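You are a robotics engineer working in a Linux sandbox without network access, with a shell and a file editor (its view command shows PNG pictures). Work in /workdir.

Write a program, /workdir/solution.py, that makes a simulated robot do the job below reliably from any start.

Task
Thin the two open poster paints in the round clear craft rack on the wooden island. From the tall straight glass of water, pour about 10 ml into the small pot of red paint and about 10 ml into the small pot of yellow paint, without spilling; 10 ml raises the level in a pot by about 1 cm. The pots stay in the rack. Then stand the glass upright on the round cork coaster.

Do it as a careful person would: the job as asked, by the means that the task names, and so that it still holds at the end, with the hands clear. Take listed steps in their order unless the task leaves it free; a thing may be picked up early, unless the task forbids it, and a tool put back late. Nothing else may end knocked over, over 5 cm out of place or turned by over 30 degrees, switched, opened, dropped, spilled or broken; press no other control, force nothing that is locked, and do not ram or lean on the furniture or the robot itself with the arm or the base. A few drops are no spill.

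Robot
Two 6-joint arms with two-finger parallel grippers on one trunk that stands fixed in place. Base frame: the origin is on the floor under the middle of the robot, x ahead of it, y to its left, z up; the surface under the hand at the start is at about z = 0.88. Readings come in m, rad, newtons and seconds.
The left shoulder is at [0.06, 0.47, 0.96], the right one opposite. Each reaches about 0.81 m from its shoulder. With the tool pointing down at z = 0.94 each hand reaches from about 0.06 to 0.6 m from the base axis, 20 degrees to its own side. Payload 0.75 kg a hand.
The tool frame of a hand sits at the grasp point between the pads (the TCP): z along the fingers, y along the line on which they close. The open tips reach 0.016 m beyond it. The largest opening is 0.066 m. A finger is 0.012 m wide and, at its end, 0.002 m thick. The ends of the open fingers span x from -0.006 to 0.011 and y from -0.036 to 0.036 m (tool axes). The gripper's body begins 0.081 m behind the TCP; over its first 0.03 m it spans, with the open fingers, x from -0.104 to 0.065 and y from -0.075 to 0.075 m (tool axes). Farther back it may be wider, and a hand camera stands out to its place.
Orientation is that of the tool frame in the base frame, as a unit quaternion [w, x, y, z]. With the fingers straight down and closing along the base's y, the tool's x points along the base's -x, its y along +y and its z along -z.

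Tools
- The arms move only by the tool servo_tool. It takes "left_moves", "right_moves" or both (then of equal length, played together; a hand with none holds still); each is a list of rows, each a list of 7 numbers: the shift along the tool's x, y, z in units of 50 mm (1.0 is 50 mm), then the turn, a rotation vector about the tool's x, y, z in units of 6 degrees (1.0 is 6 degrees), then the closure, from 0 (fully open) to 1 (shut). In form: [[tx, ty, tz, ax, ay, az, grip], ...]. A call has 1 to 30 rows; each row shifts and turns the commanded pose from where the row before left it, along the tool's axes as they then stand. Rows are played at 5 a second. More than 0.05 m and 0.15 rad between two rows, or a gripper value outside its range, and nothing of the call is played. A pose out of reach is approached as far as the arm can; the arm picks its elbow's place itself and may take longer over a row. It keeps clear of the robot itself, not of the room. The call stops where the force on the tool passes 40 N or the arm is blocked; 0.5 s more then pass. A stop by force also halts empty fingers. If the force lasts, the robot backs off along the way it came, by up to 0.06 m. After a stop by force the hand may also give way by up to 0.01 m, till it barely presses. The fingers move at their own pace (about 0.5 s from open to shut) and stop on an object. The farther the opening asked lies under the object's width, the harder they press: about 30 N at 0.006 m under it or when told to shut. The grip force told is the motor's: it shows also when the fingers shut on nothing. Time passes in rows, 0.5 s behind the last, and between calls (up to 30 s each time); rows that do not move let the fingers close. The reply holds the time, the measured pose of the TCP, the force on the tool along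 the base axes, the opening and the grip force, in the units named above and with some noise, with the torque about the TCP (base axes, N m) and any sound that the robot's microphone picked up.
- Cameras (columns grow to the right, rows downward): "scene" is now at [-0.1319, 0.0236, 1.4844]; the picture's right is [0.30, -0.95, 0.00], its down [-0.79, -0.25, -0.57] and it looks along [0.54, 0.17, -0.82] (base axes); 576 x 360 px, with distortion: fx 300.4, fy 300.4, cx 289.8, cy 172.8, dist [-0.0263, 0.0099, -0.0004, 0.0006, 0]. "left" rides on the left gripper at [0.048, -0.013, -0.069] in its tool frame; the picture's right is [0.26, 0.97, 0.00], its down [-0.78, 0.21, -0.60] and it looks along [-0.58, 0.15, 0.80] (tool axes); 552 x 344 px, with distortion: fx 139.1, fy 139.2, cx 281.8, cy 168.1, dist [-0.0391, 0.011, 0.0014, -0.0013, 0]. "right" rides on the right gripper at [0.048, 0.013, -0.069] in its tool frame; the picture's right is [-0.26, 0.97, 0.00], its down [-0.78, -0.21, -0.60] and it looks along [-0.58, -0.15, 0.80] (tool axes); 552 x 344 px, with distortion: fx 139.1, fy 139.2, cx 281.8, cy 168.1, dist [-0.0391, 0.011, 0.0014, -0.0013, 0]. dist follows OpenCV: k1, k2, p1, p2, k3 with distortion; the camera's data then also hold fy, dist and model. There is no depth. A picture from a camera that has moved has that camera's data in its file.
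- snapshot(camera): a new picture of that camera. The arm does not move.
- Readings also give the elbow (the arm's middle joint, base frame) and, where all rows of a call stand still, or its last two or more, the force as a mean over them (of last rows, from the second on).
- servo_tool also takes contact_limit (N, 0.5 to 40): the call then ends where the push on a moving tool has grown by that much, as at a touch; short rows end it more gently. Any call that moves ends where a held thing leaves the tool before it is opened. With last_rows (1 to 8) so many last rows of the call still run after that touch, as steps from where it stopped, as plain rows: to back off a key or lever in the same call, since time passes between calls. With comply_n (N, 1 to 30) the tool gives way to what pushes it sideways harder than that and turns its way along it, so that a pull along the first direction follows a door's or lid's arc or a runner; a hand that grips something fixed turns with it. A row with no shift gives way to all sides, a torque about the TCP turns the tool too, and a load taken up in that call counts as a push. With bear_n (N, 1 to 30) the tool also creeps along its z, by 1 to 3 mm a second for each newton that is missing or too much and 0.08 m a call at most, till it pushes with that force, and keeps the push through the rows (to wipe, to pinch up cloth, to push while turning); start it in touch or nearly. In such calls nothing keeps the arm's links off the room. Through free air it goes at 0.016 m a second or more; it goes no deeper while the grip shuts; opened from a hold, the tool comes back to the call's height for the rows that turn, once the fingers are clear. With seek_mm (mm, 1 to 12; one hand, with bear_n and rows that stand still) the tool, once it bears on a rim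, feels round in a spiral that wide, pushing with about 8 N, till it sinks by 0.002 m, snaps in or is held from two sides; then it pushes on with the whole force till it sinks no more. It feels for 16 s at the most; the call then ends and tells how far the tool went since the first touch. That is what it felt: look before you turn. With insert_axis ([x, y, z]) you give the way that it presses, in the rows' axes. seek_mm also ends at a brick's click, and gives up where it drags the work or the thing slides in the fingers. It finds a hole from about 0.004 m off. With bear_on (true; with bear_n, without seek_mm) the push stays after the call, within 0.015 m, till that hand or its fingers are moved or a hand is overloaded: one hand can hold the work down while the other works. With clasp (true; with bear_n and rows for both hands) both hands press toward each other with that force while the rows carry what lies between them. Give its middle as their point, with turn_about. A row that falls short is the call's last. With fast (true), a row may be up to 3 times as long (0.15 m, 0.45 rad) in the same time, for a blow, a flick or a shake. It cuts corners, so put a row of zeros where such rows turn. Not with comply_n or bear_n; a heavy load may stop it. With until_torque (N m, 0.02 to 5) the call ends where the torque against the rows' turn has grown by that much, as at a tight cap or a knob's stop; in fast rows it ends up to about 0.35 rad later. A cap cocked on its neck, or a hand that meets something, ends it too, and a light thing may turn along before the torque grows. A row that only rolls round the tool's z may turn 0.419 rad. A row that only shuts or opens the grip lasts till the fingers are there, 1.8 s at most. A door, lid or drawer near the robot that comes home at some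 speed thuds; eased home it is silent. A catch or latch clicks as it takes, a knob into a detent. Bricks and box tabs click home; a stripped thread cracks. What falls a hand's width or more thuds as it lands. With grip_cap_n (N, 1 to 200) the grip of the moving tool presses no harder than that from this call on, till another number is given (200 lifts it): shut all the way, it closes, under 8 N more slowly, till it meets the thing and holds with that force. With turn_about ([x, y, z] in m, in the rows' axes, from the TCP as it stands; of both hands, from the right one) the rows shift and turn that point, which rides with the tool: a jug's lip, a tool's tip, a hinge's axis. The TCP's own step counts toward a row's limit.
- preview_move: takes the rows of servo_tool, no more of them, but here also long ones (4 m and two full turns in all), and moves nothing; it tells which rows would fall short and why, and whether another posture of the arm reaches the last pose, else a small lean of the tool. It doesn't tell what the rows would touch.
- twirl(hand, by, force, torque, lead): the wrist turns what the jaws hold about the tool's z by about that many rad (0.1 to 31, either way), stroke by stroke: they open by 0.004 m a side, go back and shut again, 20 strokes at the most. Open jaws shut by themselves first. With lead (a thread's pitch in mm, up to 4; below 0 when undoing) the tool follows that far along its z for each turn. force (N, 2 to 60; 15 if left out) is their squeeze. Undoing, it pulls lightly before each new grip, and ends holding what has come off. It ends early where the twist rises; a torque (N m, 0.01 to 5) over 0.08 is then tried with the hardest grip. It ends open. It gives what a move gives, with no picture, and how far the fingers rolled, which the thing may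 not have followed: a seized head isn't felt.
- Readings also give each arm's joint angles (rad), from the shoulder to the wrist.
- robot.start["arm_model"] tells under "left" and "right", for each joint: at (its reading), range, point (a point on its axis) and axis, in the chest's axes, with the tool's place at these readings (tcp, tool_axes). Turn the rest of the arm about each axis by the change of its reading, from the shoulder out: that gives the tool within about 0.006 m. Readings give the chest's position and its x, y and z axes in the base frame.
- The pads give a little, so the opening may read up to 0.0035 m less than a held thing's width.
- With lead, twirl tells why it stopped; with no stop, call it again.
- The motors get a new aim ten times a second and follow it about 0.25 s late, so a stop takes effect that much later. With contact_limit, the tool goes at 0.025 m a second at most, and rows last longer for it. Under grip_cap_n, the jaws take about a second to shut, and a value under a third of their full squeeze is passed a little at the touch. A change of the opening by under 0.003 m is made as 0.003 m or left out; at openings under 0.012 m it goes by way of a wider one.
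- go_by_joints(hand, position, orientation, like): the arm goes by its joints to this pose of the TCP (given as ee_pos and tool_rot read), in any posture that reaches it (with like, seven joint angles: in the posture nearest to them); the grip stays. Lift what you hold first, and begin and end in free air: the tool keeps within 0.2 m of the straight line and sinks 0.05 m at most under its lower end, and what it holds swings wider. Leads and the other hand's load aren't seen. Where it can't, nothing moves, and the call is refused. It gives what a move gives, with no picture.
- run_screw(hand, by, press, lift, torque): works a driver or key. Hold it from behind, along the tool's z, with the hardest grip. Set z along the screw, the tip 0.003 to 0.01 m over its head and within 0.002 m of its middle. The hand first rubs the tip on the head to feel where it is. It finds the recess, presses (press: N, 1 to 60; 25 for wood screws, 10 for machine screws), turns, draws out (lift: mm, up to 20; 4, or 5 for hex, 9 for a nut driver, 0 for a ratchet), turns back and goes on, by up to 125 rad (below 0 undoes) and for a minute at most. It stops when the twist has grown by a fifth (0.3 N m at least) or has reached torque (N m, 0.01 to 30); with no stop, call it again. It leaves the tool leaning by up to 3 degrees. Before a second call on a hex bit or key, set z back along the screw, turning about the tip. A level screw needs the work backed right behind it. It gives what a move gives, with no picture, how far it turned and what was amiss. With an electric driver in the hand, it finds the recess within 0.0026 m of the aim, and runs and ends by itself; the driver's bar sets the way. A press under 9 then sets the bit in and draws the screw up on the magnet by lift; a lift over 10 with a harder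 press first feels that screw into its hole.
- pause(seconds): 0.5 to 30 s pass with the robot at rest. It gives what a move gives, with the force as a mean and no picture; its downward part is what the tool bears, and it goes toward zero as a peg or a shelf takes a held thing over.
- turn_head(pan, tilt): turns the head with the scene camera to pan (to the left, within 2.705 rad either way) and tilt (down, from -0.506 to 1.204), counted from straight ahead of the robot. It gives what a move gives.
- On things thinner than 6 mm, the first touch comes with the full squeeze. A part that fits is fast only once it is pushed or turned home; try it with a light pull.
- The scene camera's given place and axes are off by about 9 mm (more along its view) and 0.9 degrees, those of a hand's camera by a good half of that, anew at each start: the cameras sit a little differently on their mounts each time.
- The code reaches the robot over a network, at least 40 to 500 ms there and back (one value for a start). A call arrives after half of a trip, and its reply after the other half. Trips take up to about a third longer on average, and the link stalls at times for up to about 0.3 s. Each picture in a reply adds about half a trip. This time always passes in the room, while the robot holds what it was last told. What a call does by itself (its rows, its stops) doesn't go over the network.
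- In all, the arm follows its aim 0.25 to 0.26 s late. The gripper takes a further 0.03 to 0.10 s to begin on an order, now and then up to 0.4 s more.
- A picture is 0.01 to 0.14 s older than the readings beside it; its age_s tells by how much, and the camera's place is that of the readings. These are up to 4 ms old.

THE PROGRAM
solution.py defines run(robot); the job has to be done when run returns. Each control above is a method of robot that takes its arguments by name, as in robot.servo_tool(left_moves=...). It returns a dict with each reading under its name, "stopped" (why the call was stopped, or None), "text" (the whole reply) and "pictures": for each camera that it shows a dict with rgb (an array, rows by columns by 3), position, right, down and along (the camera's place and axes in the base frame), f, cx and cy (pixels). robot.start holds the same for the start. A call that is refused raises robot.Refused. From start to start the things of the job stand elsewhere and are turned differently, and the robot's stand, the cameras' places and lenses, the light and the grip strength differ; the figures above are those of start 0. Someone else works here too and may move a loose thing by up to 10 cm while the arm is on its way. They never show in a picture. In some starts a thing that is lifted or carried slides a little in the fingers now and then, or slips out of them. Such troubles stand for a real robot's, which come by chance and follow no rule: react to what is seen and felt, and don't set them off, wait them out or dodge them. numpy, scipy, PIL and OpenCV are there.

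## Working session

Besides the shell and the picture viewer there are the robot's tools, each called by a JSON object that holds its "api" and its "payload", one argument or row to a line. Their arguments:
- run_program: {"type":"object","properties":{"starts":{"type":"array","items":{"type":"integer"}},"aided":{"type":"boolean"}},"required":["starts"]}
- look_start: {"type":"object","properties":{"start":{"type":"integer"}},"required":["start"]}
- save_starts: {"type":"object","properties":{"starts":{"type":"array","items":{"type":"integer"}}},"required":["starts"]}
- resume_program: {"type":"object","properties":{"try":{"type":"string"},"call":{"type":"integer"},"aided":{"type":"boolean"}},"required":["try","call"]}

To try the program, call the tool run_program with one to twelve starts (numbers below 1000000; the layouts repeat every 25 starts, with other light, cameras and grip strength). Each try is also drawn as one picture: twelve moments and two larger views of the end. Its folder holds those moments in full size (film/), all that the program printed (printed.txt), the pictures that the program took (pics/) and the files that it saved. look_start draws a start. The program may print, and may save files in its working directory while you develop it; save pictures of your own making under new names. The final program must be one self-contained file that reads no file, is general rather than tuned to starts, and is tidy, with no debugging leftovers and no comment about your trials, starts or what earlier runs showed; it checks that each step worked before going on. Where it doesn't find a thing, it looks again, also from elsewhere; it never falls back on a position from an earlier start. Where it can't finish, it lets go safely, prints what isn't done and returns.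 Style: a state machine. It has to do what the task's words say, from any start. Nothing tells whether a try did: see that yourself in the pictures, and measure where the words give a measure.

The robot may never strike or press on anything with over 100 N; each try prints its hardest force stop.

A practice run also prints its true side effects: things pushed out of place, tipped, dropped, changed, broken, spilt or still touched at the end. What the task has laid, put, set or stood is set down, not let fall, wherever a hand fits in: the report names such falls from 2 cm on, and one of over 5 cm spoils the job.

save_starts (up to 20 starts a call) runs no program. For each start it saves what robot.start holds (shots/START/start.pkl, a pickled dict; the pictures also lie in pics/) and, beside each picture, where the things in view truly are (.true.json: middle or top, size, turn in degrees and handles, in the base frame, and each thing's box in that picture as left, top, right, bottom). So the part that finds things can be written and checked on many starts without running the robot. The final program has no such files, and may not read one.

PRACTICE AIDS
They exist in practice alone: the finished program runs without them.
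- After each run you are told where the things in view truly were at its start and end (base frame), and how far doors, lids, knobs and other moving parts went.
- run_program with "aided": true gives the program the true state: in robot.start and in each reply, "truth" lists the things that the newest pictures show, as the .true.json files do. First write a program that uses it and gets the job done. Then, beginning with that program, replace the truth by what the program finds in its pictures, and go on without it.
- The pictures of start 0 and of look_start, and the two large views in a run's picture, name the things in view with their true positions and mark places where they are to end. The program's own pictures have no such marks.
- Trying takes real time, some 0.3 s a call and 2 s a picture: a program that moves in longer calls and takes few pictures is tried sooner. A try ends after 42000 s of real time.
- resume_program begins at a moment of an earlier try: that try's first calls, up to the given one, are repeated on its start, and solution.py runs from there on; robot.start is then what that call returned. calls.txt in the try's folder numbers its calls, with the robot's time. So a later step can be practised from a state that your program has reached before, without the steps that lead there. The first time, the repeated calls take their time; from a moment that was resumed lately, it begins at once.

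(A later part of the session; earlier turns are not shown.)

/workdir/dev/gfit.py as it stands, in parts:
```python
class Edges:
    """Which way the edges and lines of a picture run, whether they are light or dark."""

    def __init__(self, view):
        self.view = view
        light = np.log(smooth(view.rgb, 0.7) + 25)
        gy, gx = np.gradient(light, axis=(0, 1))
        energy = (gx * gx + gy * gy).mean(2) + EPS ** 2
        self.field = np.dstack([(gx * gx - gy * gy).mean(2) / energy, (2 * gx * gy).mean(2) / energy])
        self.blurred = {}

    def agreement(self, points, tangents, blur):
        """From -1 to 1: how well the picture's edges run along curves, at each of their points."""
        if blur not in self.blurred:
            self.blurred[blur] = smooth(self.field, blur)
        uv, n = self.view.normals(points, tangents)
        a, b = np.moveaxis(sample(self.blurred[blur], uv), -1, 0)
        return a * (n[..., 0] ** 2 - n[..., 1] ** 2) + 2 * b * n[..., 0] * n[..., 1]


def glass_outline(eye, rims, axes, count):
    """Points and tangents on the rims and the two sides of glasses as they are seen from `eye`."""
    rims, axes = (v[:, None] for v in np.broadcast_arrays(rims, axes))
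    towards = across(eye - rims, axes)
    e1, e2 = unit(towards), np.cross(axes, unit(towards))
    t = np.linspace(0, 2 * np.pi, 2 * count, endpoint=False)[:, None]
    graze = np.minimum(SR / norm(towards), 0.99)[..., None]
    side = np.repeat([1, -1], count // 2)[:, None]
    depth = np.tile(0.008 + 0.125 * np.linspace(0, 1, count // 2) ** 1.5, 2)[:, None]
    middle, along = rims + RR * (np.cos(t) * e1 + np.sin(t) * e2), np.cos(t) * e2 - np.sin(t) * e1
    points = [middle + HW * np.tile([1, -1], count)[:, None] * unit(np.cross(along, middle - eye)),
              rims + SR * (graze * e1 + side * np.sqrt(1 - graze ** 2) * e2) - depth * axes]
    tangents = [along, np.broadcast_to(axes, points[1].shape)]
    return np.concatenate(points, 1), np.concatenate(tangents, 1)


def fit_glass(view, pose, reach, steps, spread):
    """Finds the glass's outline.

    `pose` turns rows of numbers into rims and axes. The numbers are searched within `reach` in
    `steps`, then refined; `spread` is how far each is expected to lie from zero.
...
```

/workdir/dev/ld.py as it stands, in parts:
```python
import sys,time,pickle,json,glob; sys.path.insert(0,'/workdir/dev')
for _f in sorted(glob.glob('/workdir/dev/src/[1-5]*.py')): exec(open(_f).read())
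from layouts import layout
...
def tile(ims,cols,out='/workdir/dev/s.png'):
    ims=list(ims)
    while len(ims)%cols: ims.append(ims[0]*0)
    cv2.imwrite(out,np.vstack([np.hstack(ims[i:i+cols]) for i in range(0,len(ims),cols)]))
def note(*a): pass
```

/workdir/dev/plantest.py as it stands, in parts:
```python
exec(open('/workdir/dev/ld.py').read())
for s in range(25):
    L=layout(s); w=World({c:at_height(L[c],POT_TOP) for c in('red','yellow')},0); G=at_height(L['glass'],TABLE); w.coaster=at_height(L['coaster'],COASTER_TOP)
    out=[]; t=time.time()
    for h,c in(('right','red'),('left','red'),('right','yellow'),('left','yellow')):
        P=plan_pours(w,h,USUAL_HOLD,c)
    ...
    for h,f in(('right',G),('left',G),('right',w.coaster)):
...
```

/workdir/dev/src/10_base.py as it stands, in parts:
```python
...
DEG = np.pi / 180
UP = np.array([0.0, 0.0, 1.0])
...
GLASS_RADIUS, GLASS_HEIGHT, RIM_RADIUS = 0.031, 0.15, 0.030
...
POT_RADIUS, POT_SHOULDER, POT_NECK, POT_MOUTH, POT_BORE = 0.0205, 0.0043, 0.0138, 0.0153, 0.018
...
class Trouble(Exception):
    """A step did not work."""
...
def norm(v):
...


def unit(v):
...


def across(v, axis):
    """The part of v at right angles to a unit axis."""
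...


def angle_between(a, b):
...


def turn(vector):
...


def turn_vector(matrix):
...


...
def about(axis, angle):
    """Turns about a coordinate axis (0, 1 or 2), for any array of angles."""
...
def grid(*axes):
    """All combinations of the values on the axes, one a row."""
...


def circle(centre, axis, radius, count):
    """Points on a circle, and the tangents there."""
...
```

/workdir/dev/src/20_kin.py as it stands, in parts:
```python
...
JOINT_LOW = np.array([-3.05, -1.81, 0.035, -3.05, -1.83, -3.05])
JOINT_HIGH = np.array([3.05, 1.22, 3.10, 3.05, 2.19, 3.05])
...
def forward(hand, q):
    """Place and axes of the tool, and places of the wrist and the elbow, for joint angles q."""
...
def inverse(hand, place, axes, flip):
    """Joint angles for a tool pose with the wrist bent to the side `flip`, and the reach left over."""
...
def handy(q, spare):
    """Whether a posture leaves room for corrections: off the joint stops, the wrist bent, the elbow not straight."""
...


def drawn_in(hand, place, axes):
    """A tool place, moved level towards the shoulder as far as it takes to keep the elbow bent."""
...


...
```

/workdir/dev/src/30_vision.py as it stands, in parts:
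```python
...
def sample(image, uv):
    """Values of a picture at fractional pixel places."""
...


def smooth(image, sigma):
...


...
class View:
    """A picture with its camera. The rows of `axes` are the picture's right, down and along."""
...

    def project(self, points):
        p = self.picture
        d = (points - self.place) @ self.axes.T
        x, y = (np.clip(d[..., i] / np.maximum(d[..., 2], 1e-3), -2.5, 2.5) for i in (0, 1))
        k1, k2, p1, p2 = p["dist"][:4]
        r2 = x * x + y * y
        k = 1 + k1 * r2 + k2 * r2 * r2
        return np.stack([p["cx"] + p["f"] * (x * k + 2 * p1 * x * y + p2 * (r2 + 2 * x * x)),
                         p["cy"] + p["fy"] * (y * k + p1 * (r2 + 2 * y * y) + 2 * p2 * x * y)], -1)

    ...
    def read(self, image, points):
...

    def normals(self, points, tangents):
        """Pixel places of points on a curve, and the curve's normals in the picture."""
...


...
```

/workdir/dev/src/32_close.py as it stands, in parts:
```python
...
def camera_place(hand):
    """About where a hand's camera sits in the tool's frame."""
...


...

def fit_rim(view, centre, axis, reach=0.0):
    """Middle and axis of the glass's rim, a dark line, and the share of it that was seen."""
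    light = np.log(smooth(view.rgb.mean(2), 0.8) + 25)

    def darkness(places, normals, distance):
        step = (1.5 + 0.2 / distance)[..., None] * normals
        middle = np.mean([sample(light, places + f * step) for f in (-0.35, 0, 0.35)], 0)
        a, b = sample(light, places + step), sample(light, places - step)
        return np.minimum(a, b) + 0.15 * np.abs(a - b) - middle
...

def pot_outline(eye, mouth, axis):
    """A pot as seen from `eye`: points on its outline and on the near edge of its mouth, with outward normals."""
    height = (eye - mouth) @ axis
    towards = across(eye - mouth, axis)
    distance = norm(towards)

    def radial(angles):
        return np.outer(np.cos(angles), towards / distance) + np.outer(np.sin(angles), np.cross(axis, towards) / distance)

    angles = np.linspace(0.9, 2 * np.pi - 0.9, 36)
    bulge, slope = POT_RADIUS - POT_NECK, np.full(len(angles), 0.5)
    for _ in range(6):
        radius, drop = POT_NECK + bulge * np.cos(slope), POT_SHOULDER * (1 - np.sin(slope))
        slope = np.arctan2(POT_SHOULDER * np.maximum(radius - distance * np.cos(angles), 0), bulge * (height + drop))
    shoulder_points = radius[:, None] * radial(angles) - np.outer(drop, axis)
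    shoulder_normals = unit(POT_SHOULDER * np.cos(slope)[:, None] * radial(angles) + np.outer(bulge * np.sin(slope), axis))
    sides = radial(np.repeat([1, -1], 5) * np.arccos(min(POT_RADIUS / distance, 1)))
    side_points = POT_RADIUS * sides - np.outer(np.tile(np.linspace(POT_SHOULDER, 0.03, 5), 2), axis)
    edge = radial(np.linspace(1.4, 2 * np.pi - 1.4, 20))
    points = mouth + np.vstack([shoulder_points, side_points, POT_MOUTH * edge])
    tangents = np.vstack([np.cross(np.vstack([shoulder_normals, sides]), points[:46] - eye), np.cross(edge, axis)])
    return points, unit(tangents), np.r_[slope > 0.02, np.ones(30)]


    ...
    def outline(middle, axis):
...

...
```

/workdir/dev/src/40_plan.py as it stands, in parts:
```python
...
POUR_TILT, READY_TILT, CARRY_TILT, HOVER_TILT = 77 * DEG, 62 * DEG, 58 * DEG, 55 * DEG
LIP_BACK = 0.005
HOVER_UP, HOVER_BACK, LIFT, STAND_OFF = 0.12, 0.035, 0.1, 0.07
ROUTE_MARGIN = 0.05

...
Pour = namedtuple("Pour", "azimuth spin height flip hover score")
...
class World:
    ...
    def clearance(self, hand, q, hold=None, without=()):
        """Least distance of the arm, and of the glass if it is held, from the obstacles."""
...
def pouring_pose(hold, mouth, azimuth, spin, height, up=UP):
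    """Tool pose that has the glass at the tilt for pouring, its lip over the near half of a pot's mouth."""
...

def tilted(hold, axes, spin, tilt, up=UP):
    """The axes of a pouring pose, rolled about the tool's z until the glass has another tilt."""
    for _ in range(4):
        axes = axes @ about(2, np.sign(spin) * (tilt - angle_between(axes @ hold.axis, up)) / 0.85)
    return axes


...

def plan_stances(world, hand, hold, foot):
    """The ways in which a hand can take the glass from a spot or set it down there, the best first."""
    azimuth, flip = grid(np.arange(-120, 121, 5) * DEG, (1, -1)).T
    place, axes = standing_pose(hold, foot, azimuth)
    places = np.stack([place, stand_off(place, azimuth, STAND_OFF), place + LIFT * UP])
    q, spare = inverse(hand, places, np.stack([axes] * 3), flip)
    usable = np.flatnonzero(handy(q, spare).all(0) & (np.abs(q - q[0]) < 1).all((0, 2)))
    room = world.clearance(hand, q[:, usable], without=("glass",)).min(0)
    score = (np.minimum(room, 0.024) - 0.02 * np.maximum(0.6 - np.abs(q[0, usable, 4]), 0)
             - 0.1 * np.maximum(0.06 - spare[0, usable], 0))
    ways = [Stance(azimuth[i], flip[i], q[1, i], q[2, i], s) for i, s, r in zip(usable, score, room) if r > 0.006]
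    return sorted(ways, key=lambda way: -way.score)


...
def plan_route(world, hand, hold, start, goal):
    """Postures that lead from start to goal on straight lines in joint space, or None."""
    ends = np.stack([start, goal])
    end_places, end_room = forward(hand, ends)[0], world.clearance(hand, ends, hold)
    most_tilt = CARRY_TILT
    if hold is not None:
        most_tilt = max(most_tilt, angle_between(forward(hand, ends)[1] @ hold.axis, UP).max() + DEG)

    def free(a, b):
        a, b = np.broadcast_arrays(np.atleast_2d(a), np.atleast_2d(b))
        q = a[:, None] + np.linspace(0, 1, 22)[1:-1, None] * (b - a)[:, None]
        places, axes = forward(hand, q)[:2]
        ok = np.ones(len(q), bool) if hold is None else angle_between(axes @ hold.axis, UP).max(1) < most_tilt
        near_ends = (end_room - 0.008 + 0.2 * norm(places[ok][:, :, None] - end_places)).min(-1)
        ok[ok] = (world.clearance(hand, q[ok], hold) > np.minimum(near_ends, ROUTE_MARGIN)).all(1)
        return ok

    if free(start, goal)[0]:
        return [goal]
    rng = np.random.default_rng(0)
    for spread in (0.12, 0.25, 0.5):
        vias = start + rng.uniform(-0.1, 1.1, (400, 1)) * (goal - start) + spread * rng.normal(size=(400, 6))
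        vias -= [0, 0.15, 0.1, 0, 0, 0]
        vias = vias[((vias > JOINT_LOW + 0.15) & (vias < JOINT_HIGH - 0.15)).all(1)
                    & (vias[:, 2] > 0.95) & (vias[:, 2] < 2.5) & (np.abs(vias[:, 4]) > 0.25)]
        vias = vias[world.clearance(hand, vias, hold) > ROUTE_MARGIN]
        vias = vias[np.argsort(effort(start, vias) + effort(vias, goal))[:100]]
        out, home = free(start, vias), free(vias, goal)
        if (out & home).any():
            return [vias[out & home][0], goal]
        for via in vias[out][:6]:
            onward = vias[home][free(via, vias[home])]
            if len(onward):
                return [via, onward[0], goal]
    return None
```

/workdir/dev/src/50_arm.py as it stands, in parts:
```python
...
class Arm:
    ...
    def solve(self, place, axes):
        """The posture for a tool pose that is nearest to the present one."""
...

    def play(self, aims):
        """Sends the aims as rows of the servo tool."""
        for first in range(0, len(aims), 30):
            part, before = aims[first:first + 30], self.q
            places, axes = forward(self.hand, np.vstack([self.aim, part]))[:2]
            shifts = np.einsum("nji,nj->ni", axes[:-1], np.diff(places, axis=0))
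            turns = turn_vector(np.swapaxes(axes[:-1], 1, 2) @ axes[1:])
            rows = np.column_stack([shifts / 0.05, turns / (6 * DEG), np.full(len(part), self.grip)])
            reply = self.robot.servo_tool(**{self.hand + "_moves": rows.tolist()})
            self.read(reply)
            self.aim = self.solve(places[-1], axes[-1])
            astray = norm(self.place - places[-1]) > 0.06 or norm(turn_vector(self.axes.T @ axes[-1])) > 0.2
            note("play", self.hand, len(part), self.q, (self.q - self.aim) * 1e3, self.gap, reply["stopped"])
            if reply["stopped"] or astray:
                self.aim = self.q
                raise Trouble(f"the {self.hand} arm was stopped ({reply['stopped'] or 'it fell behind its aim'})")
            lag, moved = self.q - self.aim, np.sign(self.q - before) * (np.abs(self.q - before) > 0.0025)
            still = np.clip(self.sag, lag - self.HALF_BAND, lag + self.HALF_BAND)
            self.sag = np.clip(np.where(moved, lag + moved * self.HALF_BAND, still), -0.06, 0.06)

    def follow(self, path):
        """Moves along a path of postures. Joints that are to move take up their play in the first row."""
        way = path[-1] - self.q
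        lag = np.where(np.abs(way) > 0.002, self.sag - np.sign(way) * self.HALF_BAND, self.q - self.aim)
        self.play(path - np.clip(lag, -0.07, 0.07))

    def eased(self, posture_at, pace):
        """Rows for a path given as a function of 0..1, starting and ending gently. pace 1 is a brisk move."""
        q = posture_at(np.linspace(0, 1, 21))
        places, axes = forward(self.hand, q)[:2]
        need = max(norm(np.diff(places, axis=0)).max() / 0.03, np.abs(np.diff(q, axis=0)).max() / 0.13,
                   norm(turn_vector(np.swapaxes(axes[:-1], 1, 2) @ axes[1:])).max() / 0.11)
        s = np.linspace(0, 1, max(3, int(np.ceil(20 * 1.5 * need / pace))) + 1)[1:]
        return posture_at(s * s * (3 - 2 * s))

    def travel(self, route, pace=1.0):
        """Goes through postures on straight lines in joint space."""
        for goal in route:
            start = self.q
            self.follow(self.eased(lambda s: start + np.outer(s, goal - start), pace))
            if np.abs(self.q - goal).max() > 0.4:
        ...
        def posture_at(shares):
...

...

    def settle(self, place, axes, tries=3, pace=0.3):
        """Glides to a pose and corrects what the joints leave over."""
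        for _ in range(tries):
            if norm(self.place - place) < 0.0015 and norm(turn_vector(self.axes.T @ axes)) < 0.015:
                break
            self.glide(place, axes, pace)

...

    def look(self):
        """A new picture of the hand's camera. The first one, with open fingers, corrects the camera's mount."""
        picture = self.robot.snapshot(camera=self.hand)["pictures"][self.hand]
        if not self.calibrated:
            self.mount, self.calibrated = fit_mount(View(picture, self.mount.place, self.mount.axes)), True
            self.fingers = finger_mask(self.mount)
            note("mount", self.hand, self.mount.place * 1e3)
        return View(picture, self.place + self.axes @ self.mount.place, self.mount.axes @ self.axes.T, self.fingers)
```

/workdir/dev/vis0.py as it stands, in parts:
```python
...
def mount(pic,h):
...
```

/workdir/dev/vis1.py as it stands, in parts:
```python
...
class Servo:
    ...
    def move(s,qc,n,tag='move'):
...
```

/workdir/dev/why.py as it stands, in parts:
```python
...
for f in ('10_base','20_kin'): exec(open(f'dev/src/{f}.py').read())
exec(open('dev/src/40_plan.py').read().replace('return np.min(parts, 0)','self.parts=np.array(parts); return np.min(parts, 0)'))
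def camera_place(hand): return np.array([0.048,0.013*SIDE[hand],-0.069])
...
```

```bash
cd /workdir; cat > dev/sub.py <<'EOF'
def sub(f,a,b,n=1):
    f='/workdir/dev/src/'+f if not f.startswith('/') else f
    s=open(f).read(); assert s.count(a)>=1,(f,a); assert n==0 or s.count(a)==n,(f,a,s.count(a)); open(f,'w').write(s.replace(a,b))
def cut(f,start,end,new):
    f='/workdir/dev/src/'+f if not f.startswith('/') else f
    s=open(f).read(); i=s.index(start); j=s.index(end,i+1) if end else len(s); open(f,'w').write(s[:i]+new+s[j:])
B,K,V,C,P,A,J='10_base.py','20_kin.py','30_vision.py','32_close.py','40_plan.py','50_arm.py','60_job.py'
EOF
python - <<'EOF'
exec(open('/workdir/dev/sub.py').read())
cut(C,'def fit_rim','def pot_outline','''class Edges:
    """Which way the edges and lines of a picture run, whether they are light or dark."""

    def __init__(self, view):
        gy, gx = np.gradient(np.log(smooth(view.rgb, 0.7) + 25), axis=(0, 1))
        energy = (gx * gx + gy * gy).mean(2) + 0.025 ** 2
        self.view, self.blurred = view, {}
        self.field = np.dstack([(gx * gx - gy * gy).mean(2) / energy, (2 * gx * gy).mean(2) / energy])

    def agreement(self, points, tangents, blur):
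        """From -1 to 1: how well the picture's edges run along curves, at each of their points."""
        if blur not in self.blurred:
            self.blurred[blur] = smooth(self.field, blur)
        uv, n = self.view.normals(points, tangents)
        a, b = np.moveaxis(sample(self.blurred[blur], uv), -1, 0)
        return a * (n[..., 0] ** 2 - n[..., 1] ** 2) + 2 * b * n[..., 0] * n[..., 1]


def glass_outline(eye, rims, axes, count):
    """Points and tangents of glasses as seen from `eye`: 2 * count on both edges of the rim, count on the sides."""
    rims, axes = rims[:, None], axes[:, None]
    towards = across(eye - rims, axes)
    e1, e2 = unit(towards), np.cross(axes, unit(towards))
    t = np.linspace(0, 2 * np.pi, 2 * count, endpoint=False)[:, None]
    rim, along = rims + RIM_RADIUS * (np.cos(t) * e1 + np.sin(t) * e2), np.cos(t) * e2 - np.sin(t) * e1
    rim += 0.0008 * np.tile([1, -1], count)[:, None] * unit(np.cross(along, rim - eye))
    graze = np.minimum(RIM_RADIUS / norm(towards), 0.99)[..., None]
    outward = graze * e1 + np.repeat([1, -1], count // 2)[:, None] * np.sqrt(1 - graze ** 2) * e2
    sides = rims + RIM_RADIUS * outward - np.tile(0.008 + 0.125 * np.linspace(0, 1, count // 2) ** 1.5, 2)[:, None] * axes
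    return np.concatenate([rim, sides], 1), np.concatenate([along, np.broadcast_to(axes, sides.shape)], 1)


def fit_glass(view, pose, reach, steps, spread):
    """The middle of the glass's rim, its axis, and how well the picture agrees with that outline.

    `pose` turns rows of numbers into rims and axes. The numbers are searched within `reach`
    in `steps` and then refined; `spread` tells how far from zero each is expected to lie.
    """
    edges, rng = Edges(view), np.random.default_rng(0)

    def agreement(rims, axes, blur, count):
        """A rim seen edge-on is a mere line, and to a camera that looks into the glass its sides do not show."""
        agree, sight = edges.agreement(*glass_outline(view.place, rims, axes, count), blur), view.place - rims
        rim = agree[:, :2 * count].mean(1) * np.clip((unit(sight) * axes).sum(1) / 0.14, 0, 1)
        share = 0.35 * np.clip(2 * norm(across(sight, axes)) / GLASS_RADIUS - 2.2, 0, 1)
        return (1 - share) * rim + share * agree[:, 2 * count:].mean(1)

    def best(trials, blur, count, keep):
        parts = np.array_split(trials, len(trials) // 3000 + 1)
        scores = np.concatenate([agreement(*pose(part), blur, count) for part in parts])
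        return trials[np.argsort(0.01 * ((trials / spread) ** 2).sum(1) - scores)[:keep]]

    trials = best(grid(*[np.arange(-(r // s), r // s + 1) * s for r, s in zip(reach, steps)]), 2.5, 14, 40)
    for k, (blur, keep) in enumerate(((2.0, 30), (1.5, 20), (1.2, 15), (1.2, 10), (1.2, 10), (1.2, 10))):
        trials = np.repeat(trials, 400 // len(trials), 0)
        trials = best(trials + 0.5 * 0.7 ** k * np.array(steps) * rng.normal(size=trials.shape), blur, 32, keep)
    rims, axes = pose(np.median(trials, 0)[None])
    return rims[0], axes[0], agreement(rims, axes, 1.2, 32)[0]


def fit_standing_glass(view, rim, axis, reach):
    ahead = unit(across(rim - view.place, UP))
    frame, step = np.array([ahead, np.cross(UP, ahead), UP]), 0.025 * norm(rim - view.place)
    within = (reach, reach, min(reach, 0.025), 4 * DEG)
    return fit_glass(view, lambda x: (rim + x[:, :3] @ frame, unit(axis + x[:, 3:] @ frame[:2])),
                     within + (0,), (1.5 * step, step, step, 3 * DEG, 3 * DEG), within + (4 * DEG,))


def fit_held_glass(view, rim, axis, share=1.0):
    """For a view in the tool's frame. Between the pads the glass can slide two ways and swing about their line."""
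    def pose(x):
        axes = unit(about(1, x[:, 2]) @ axis + np.outer(x[:, 3], [0, 1, 0]))
        shifts = np.column_stack([np.zeros(len(x)), x[:, 4], x[:, 1]])
        return across(rim, axis) + (rim @ axis + x[:, :1]) * axes + shifts, axes

    return fit_glass(view, pose, share * np.array([0.024, 0.012, 48 * DEG, 0, 0]),
                     (0.0015, 0.002, 2 * DEG, 1.5 * DEG, 0.001), (0.015, 0.005, 30 * DEG, 2 * DEG, 0.0015))


def glass_mask(view, rim, axis):
    """The pixels that a glass covers."""
    ends = np.vstack([circle(rim - depth * axis, axis, GLASS_RADIUS + 0.001, 24)[0] for depth in (0, GLASS_HEIGHT)])
    mask = np.zeros(view.rgb.shape[:2], np.uint8)
    cv2.fillConvexPoly(mask, cv2.convexHull(np.round(view.project(ends)).astype(np.int32)), 1)
    return mask.astype(np.float32)


''')
sub(V,'''    def project(self, points):''','''    def behind(self, mask):
        return View(self.picture, self.place, self.axes, np.maximum(self.hidden, mask))

    def project(self, points):''')

# planner
sub(P,"HOVER_UP, HOVER_BACK, LIFT, STAND_OFF = 0.12, 0.035, 0.1, 0.07\nROUTE_MARGIN = 0.05","HOVER_UP, LIFT, STAND_OFF = 0.12, 0.1, 0.07\nROUTE_MARGIN, MOST_TWIST = 0.05, 0.4")
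cut(P,'def tilted','def plan_stances','''def tilt_of(hold, axes, up=UP):
    return angle_between(axes @ hold.axis, up)


def twist_of(hold, axes):
    """The share of the glass's weight that tries to swing it about the line between the pads."""
    return np.abs((np.cross(axes @ hold.axis, UP) * axes[..., 1]).sum(-1))


def roll_for(hold, axes, tilt, up=UP):
    """The least roll about the tool's z that gives the glass a tilt."""
    a, u = hold.axis, up @ axes
    rolled = np.arctan2(u[..., 0] * a[1] - u[..., 1] * a[0], u[..., 0] * a[0] + u[..., 1] * a[1])
    cosine = (np.cos(tilt) - a[2] * u[..., 2]) / (norm(a[:2]) * norm(u[..., :2]))
    return np.sign(rolled) * np.arccos(np.clip(cosine, -1, 1)) - rolled


def tilted(hold, axes, tilt, up=UP):
    return axes @ about(2, roll_for(hold, axes, tilt, up))


def raised(hand, hold, place, axes, height):
    """A place on the way up from a pouring pose: straight up, then also back, which keeps the pot in the picture."""
    back = 0.5 * unit(across(axes[..., 2], UP)) + 0.15 * unit(across(axes @ hold.axis, UP))
    return drawn_in(hand, place + height * UP - max(height - 0.025, 0) * back, axes) if height > 0.025 else place + height * UP


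def plan_pours(world, hand, hold, colour):
    """The ways in which a hand can pour into a pot, the best first."""
    spins = np.outer([1, -1], np.arange(65, 86, 5)).ravel()
    azimuth, spin, height, flip = grid(np.arange(-120, 121, 4) * DEG, spins * DEG, (0.013, 0.017, 0.021), (1, -1)).T
    mouth = world.pots[colour]
    place, axes = pouring_pose(hold, mouth, azimuth, spin, height)
    poses = ((0, READY_TILT), (0, POUR_TILT - 6 * DEG), (0, POUR_TILT + 4 * DEG), (0.025, READY_TILT), (HOVER_UP, HOVER_TILT))
    q, spare = inverse(hand, np.stack([raised(hand, hold, place, axes, rise) for rise, _ in poses]),
                       np.stack([tilted(hold, axes, tilt) for _, tilt in poses]), flip)
    usable = np.flatnonzero(handy(q, spare).all(0) & (np.abs(q - q[0]) < 1).all((0, 2)))
    room = world.clearance(hand, q[:, usable], hold, without=(colour, "glass"))
    room = np.minimum(room[:4].min(0), room[4] - 0.02)
    sight = (place + axes @ camera_place(hand) - mouth)[usable]
    steepness = np.arctan2(sight[:, 2], norm(sight[:, :2]) + POT_MOUTH)
    score = (np.minimum(room, 0.014) - 0.4 * (height[usable] - 0.013) - 0.008 * twist_of(hold, axes[usable])
             - 0.02 * np.maximum(steepness - 42 * DEG, 0) - 0.1 * np.maximum(0.06 - spare[0, usable], 0)
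             - 0.005 * np.maximum(0.6 - np.abs(q[0, usable, 4]), 0))
    ways = [Pour(azimuth[i], spin[i], height[i], flip[i], q[4, i], s)
            for i, s, r in zip(usable, score, room) if r > 0.002]
    return sorted(ways, key=lambda way: -way.score)


''')
sub(P,"score = (np.minimum(room, 0.024) - 0.02","score = (np.minimum(room, 0.024) + 0.3 * np.clip(room - 0.024, 0, 0.02) - 0.02")
cut(P,"    most_tilt = CARRY_TILT","        near_ends =",'''    if hold is not None:
        end_axes = forward(hand, ends)[1]
        most_tilt = max(CARRY_TILT, tilt_of(hold, end_axes).max() + DEG)
        most_twist = max(MOST_TWIST, twist_of(hold, end_axes).max() + 0.03)

    def free(a, b):
        a, b = np.broadcast_arrays(np.atleast_2d(a), np.atleast_2d(b))
        q = a[:, None] + np.linspace(0, 1, 22)[1:-1, None] * (b - a)[:, None]
        places, axes = forward(hand, q)[:2]
        ok = np.ones(len(q), bool)
        if hold is not None:
            ok = ((tilt_of(hold, axes) < most_tilt) & (twist_of(hold, axes) < most_twist)).all(1)
''')
sub(P,"        vias = vias[world.clearance(hand, vias, hold) > ROUTE_MARGIN]\n",'''        if hold is not None:
            axes = forward(hand, vias)[1]
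            vias = vias[(tilt_of(hold, axes) < most_tilt) & (twist_of(hold, axes) < most_twist)]
        vias = vias[world.clearance(hand, vias, hold) > ROUTE_MARGIN]
''')
sub(P,"(400, 1)) * (goal - start) + spread * rng.normal(size=(400, 6))","(1000, 1)) * (goal - start) + spread * rng.normal(size=(1000, 6))")

# arm
cut(A,"    def play(self","    def settle",'''    def play(self, aims):
        """Sends up to 30 aims as rows of the servo tool."""
        before = self.q
        places, axes = forward(self.hand, np.vstack([self.aim, aims]))[:2]
        shifts = np.einsum("nji,nj->ni", axes[:-1], np.diff(places, axis=0))
        turns = turn_vector(np.swapaxes(axes[:-1], 1, 2) @ axes[1:])
        rows = np.column_stack([shifts / 0.05, turns / (6 * DEG), np.full(len(aims), self.grip)])
        reply = self.robot.servo_tool(**{self.hand + "_moves": rows.tolist()})
        self.read(reply)
        self.aim = self.solve(places[-1], axes[-1])
        note("play", self.hand, len(aims), self.q, (self.q - self.aim) * 1e3, self.gap, reply["stopped"])
        if reply["stopped"] or norm(self.place - places[-1]) > 0.06 or norm(turn_vector(self.axes.T @ axes[-1])) > 0.2:
            self.aim = self.q if reply["stopped"] else self.aim
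            raise Trouble(f"the {self.hand} arm was stopped ({reply['stopped'] or 'it fell behind its aim'})")
        lag, moved = self.q - self.aim, np.sign(self.q - before) * (np.abs(self.q - before) > 0.0025)
        still = np.clip(self.sag, lag - self.HALF_BAND, lag + self.HALF_BAND)
        self.sag = np.clip(np.where(moved, lag + moved * self.HALF_BAND, still), -0.06, 0.06)

    def follow(self, posture_at, pace):
        """Moves along a path given as a function of 0..1, starting and ending gently. Pace 1 is a brisk move.

        Joints that are to move take up their play in the first row.
        """
        q = posture_at(np.linspace(0, 1, 21))
        if ((q[-1] < JOINT_LOW + 0.03) | (q[-1] > JOINT_HIGH - 0.03)).any():
            raise Trouble(f"the {self.hand} arm would run into a joint's stop")
        places, axes = forward(self.hand, q)[:2]
        need = max(norm(np.diff(places, axis=0)).max() / 0.03, np.abs(np.diff(q, axis=0)).max() / 0.13,
                   norm(turn_vector(np.swapaxes(axes[:-1], 1, 2) @ axes[1:])).max() / 0.11) * 20 * 1.5 / pace
        pieces = int(need // 30) + 1
        s = np.linspace(0, 1, max(3, int(np.ceil(need / pieces))) + 1)[1:]
        for piece in range(pieces):
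            path = posture_at((piece + s * s * (3 - 2 * s)) / pieces)
            way = path[-1] - self.q
            lag = np.where(np.abs(way) > 0.002, self.sag - np.sign(way) * self.HALF_BAND, self.q - self.aim)
            self.play(path - np.clip(lag, -0.07, 0.07))

    def travel(self, route, pace=1.0):
        """Goes through postures on straight lines in joint space."""
        for goal in route:
            start = self.q
            self.follow(lambda s: start + np.outer(s, goal - start), pace)
            if np.abs(self.q - goal).max() > 0.4:
                raise Trouble(f"the {self.hand} wrist took another posture than planned")

    def glide(self, place, axes, pace=0.3):
        """Moves the tool to a pose on a straight line."""
        start, start_axes, rotation = self.place, self.axes, turn_vector(self.axes.T @ axes)
        self.follow(lambda shares: np.array([self.solve(start + s * (place - start), start_axes @ turn(s * rotation))
                                             for s in shares]), pace)

''')
sub(A,'''    def look(self):''','''    def in_tool(self, view):
        return View(view.picture, self.mount.place, self.mount.axes)

    def look(self):''')
EOF
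python dev/plantest.py
```

```text
 0 rr                    |lr  -12 -70 17 +1  9.6|ry    0  70 21 +1  4.2|ly   76 -75 13 +1  8.0|r   20 +1 26.9 n54|l  -14 +1 26.9 n18|r   -5 +1 28.7 n44 G [39 -6] pv [42 20]
 1 rr                    |lr  -12 -70 17 +1  9.6|ry   88 -85 17 +1  4.5|ly   76 -75 13 +1  8.0|r   14 +1 26.9 n47|l                 |r   65 +1 28.7 n36 G [44 -8] pv [42 15]
 2 rr                    |lr    4 -70 13 +1  8.6|ry    0  70 21 -1  4.2|ly   76 -75 13 +1  8.0|r   10 +1 26.9 n44|l   -5 +1 26.9 n27|r    5 +1 28.7 n26 G [39  2] pv [49 20]
 3 rr  -68  85 21 +1  4.6|lr  -12 -70 17 -1  9.6|ry   76 -75 13 +1  5.4|ly   76 -75 13 +1  8.0|r  -14 -1 26.9 n61|l                 |r  -14 -1 28.7 n28 G [ 45 -28] pv [47  8]
 4 rr  -92  85 21 +1  8.4|lr  -12 -70 17 -1  9.6|ry   76 -75 13 +1  5.4|ly                    |r   75 +1 26.9 n49|l                 |r   59 +1 28.7 n38 G [ 28 -25] pv [47 -8]
 5 rr  -56  85 17 +1 -1.8|lr  -12 -70 17 +1  9.6|ry   80 -80 17 +1  4.8|ly   76 -75 13 +1  8.0|r  100 +1 26.9 n54|l  -29 +1 26.6 n20|r    5 +1 28.7 n32 G [33 -9] pv [47 11]
 6 rr                    |lr  -12 -70 17 +1  9.6|ry   84 -85 17 -1  4.7|ly   76 -75 13 +1  8.0|r   20 +1 16.5 n14|l                 |r  -45 +1 28.7 n54 G [ 59 -11] pv [54 10]
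 7 rr  -72  85 21 +1  8.4|lr  -12 -70 17 -1  9.6|ry   76 -75 13 -1  5.4|ly   76 -75 13 +1  8.0|r  115 +1 26.9 n47|l                 |r    0 +1 28.7 n40 G [ 48 -21] pv [47  2]
 8 rr  -80  85 21 +1  8.4|lr  -12 -70 17 +1  9.6|ry   76 -75 13 +1  5.4|ly                    |r  115 +1 26.9 n54|l                 |r  -10 +1 28.7 n42 G [ 36 -33] pv [42 -9]
 9 rr  -72  85 21 +1  8.4|lr  -12 -70 17 +1  9.6|ry   76 -75 13 +1  5.4|ly   76 -75 13 +1  8.0|r   65 -1 26.9 n35|l                 |r  -40 +1 28.7 n54 G [ 48 -16] pv [43  5]
10 rr                    |lr  -12 -70 17 +1  9.6|ry    0  70 21 +1  4.2|ly   76 -75 13 +1  8.0|r   85 -1 26.9 n51|l   -5 +1 22.8 n12|r  -10 +1 28.7 n36 G [44 -5] pv [48 15]
11 rr  -76  85 21 +1  8.4|lr  -12 -70 17 +1  9.6|ry   76 -75 13 +1  5.4|ly   76 -75 13 +1  6.3|r   65 -1 26.9 n59|l                 |r   45 +1 28.7 n22 G [ 48 -29] pv [51  0]
12 rr  -88  85 21 +1  8.4|lr  -12 -70 17 -1  9.6|ry   76 -75 13 +1  5.4|ly   68 -80 13 +1  0.0|r   95 +1 26.9 n47|l                 |r  -35 -1 28.7 n50 G [ 30 -32] pv [42 -6]
13 rr                    |lr  -12 -70 17 -1  9.6|ry   84 -85 17 +1  4.7|ly   76 -75 13 +1  8.0|r   -5 -1 26.9 n58|l                 |r  -20 -1 28.7 n32 G [ 38 -20] pv [52 10]
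14 rr  -59  80 21 +1  6.9|lr   -8 -75 17 +1 10.4|ry   76 -75 13 +1  5.4|ly   76 -75 13 +1  8.0|r    0 +1 26.9 n57|l  -29 +1 26.9 n 8|r   50 +1 28.7 n30 G [ 41 -13] pv [52  5]
15 rr  -59  80 17 +1  1.5|lr  -12 -70 17 -1  9.6|ry   76 -75 13 +1  5.4|ly   76 -75 13 +1  8.0|r   65 +1 26.9 n54|l                 |r   50 +1 28.7 n32 G [ 41 -14] pv [43 10]
16 rr  -72  85 21 +1  6.6|lr  -12 -70 17 -1  9.6|ry   76 -75 13 +1  5.4|ly   76 -75 13 +1  8.0|r   75 +1 26.9 n58|l                 |r  -14 -1 28.7 n18 G [ 36 -23] pv [52  5]
17 rr                    |lr    8 -70 13 +1  1.3|ry    0  70 21 +1  4.2|ly   76 -75 13 +1  8.0|r  119 +1 26.9 n56|l  -50 -1 22.7 n 8|r   14 +1 28.7 n34 G [ 35 -18] pv [44 15]
18 rr  -88  85 21 +1  8.4|lr  -12 -70 17 +1  9.6|ry   76 -75 13 +1  5.4|ly   68 -80 13 +1  0.4|r  -45 +1 26.9 n60|l                 |r  -10 +1 28.7 n40 G [ 36 -31] pv [47 -4]
19 rr  -72  85 21 +1  8.4|lr  -12 -70 17 +1  9.6|ry   76 -75 13 +1  5.4|ly   76 -80 17 +1  4.3|r   35 +1 26.9 n57|l  -40 +1 26.3 n10|r   55 +1 28.7 n32 G [ 36 -16] pv [53  0]
20 rr  -76  85 21 +1  8.4|lr  -12 -70 17 -1  9.6|ry   76 -75 13 -1  5.4|ly   76 -80 17 +1  4.4|r  -50 +1 26.9 n58|l                 |r  -10 +1 28.7 n36 G [ 34 -25] pv [47 -2]
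21 rr                    |lr  -12 -70 17 +1  9.6|ry   88 -85 17 +1  4.5|ly   76 -75 13 +1  8.0|r   85 +1 26.9 n22|l                 |r    5 +1 28.7 n50 G [49 -5] pv [42 15]
22 rr                    |lr  -92  85 21 +1  6.5|ry    0  70 21 +1  3.7|ly   76 -75 13 +1  8.0|r   95 +1 26.9 n48|l   14 +1 20.1 n11|r  -25 -1 28.7 n50 G [31  0] pv [33 20]
23 rr  -84  85 21 +1  8.4|lr  -84  85 21 +1  6.5|ry   76 -75 13 +1  5.4|ly   76 -75 13 +1  8.0|r   50 -1 26.9 n52|l                 |r    0 +1 28.7 n41 G [ 40 -26] pv [38  0]
24 rr                    |lr   12 -75 13 +1  3.7|ry   -4  80 13 +1 -0.6|ly   76 -75 13 +1  8.0|r   70 -1 26.9 n46|l    0 -1 26.9 n22|r   95 +1 28.7 n57 G [44 -3] pv [55 20]
```

```bash
cd /workdir; ls dev dev/src; wc -l dev/src/*; cat dev/build.py; cat dev/hook.py; cat dev/pour_dry.txt
```

```text
dev:
an14.py
an14b.py
build.py
crop.py
e1.py
e10.py
e11.py
e12.py
e2.py
e3.py
e4.py
e5.py
e6.py
e7.py
e8.py
e9.py
ev.py
explore.py
fing.py
fing2.py
force.py
force2.py
fov.py
fr14.pkl
gdbg.py
gfalse.py
gfit.py
gl1.py
gtest.py
gtune.py
hook.py
hs.py
layouts.py
ld.py
lib.py
lib0.py
lib1.py
m0.png
m1.png
m2.png
mont.py
ov.py
plantest.py
potfit.pkl
potfit.py
pour_dry.txt
rimfit.py
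s.png
s1.png
scan.py
scenetest.py
sheet.py
show.py
src
sub.py
t1.py
top.py
tq.py
vis0.py
vis1.py
why.py
z.png
zoom.py

dev/src:
10_base.py
20_kin.py
30_vision.py
32_close.py
40_plan.py
50_arm.py
60_job.py
  103 dev/src/10_base.py
   61 dev/src/20_kin.py
  192 dev/src/30_vision.py
  205 dev/src/32_close.py
  232 dev/src/40_plan.py
  112 dev/src/50_arm.py
  425 dev/src/60_job.py
 1330 total
import sys,glob,re
mode=sys.argv[1]
s=''.join(open(f).read() for f in sorted(glob.glob('/workdir/dev/src/*.py')))
s=s.replace('POUR_STATE\n',open('/workdir/dev/pour_dry.txt' if mode=='dry' else '/workdir/dev/pour_wet.txt').read())
if mode=='final': s=re.sub(r'^ *note\(.*\n','',s,flags=re.M)
else: s+=open('/workdir/dev/hook.py').read()
for f in sys.argv[2:]: s+=open(f).read()
open('/workdir/solution.py','w').write(s); compile(s,'solution.py','exec'); print(s.count('\n'),'lines')


# ---- dev hook
import pickle, time, traceback
np.set_printoptions(precision=3, suppress=True, linewidth=220)
_LOG = []; _T0 = time.time(); _now = [0]
def note(*a):
    a = [round(float(x), 3) if isinstance(x, (float, np.floating)) else x for x in a]
    _LOG.append(("note", a))
    with open("say.txt", "a") as f: print("%6.1f %4.0f #%d" % (_now[0], time.time() - _T0, len(_LOG)), *a, file=f)
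class _Proxy:
    def __init__(s, r): s._r = r; s.start = r.start; s.Refused = r.Refused; _LOG.append(("start", r.start))
    def __getattr__(s, n):
        def call(**k):
            rep = getattr(s._r, n)(**k); _now[0] = rep.get("t", _now[0]); _LOG.append((n, k, rep)); return rep
        return call
_look = Arm.look
def _look2(self):
    v = _look(self); _LOG.append(("view", self.hand, v.place, v.axes, self.q.copy())); return v
Arm.look = _look2
def run(robot):
    try: Job(_Proxy(robot)).run()
    except Exception:
        note(traceback.format_exc()); print(traceback.format_exc()[-400:])
    pickle.dump([e if e[0] != "note" else ("note", [x if not isinstance(x, tuple) else tuple(x) for x in e[1]]) for e in _LOG], open("log.pkl", "wb"))
    def pour(self):
        self.arm.look()
        note("dry", self.to_thin[0], angle_between(self.arm.axes @ self.hold.axis, self.pot_up) / DEG)
        self.to_thin.pop(0)
        self.rise()
        return self.choose
```

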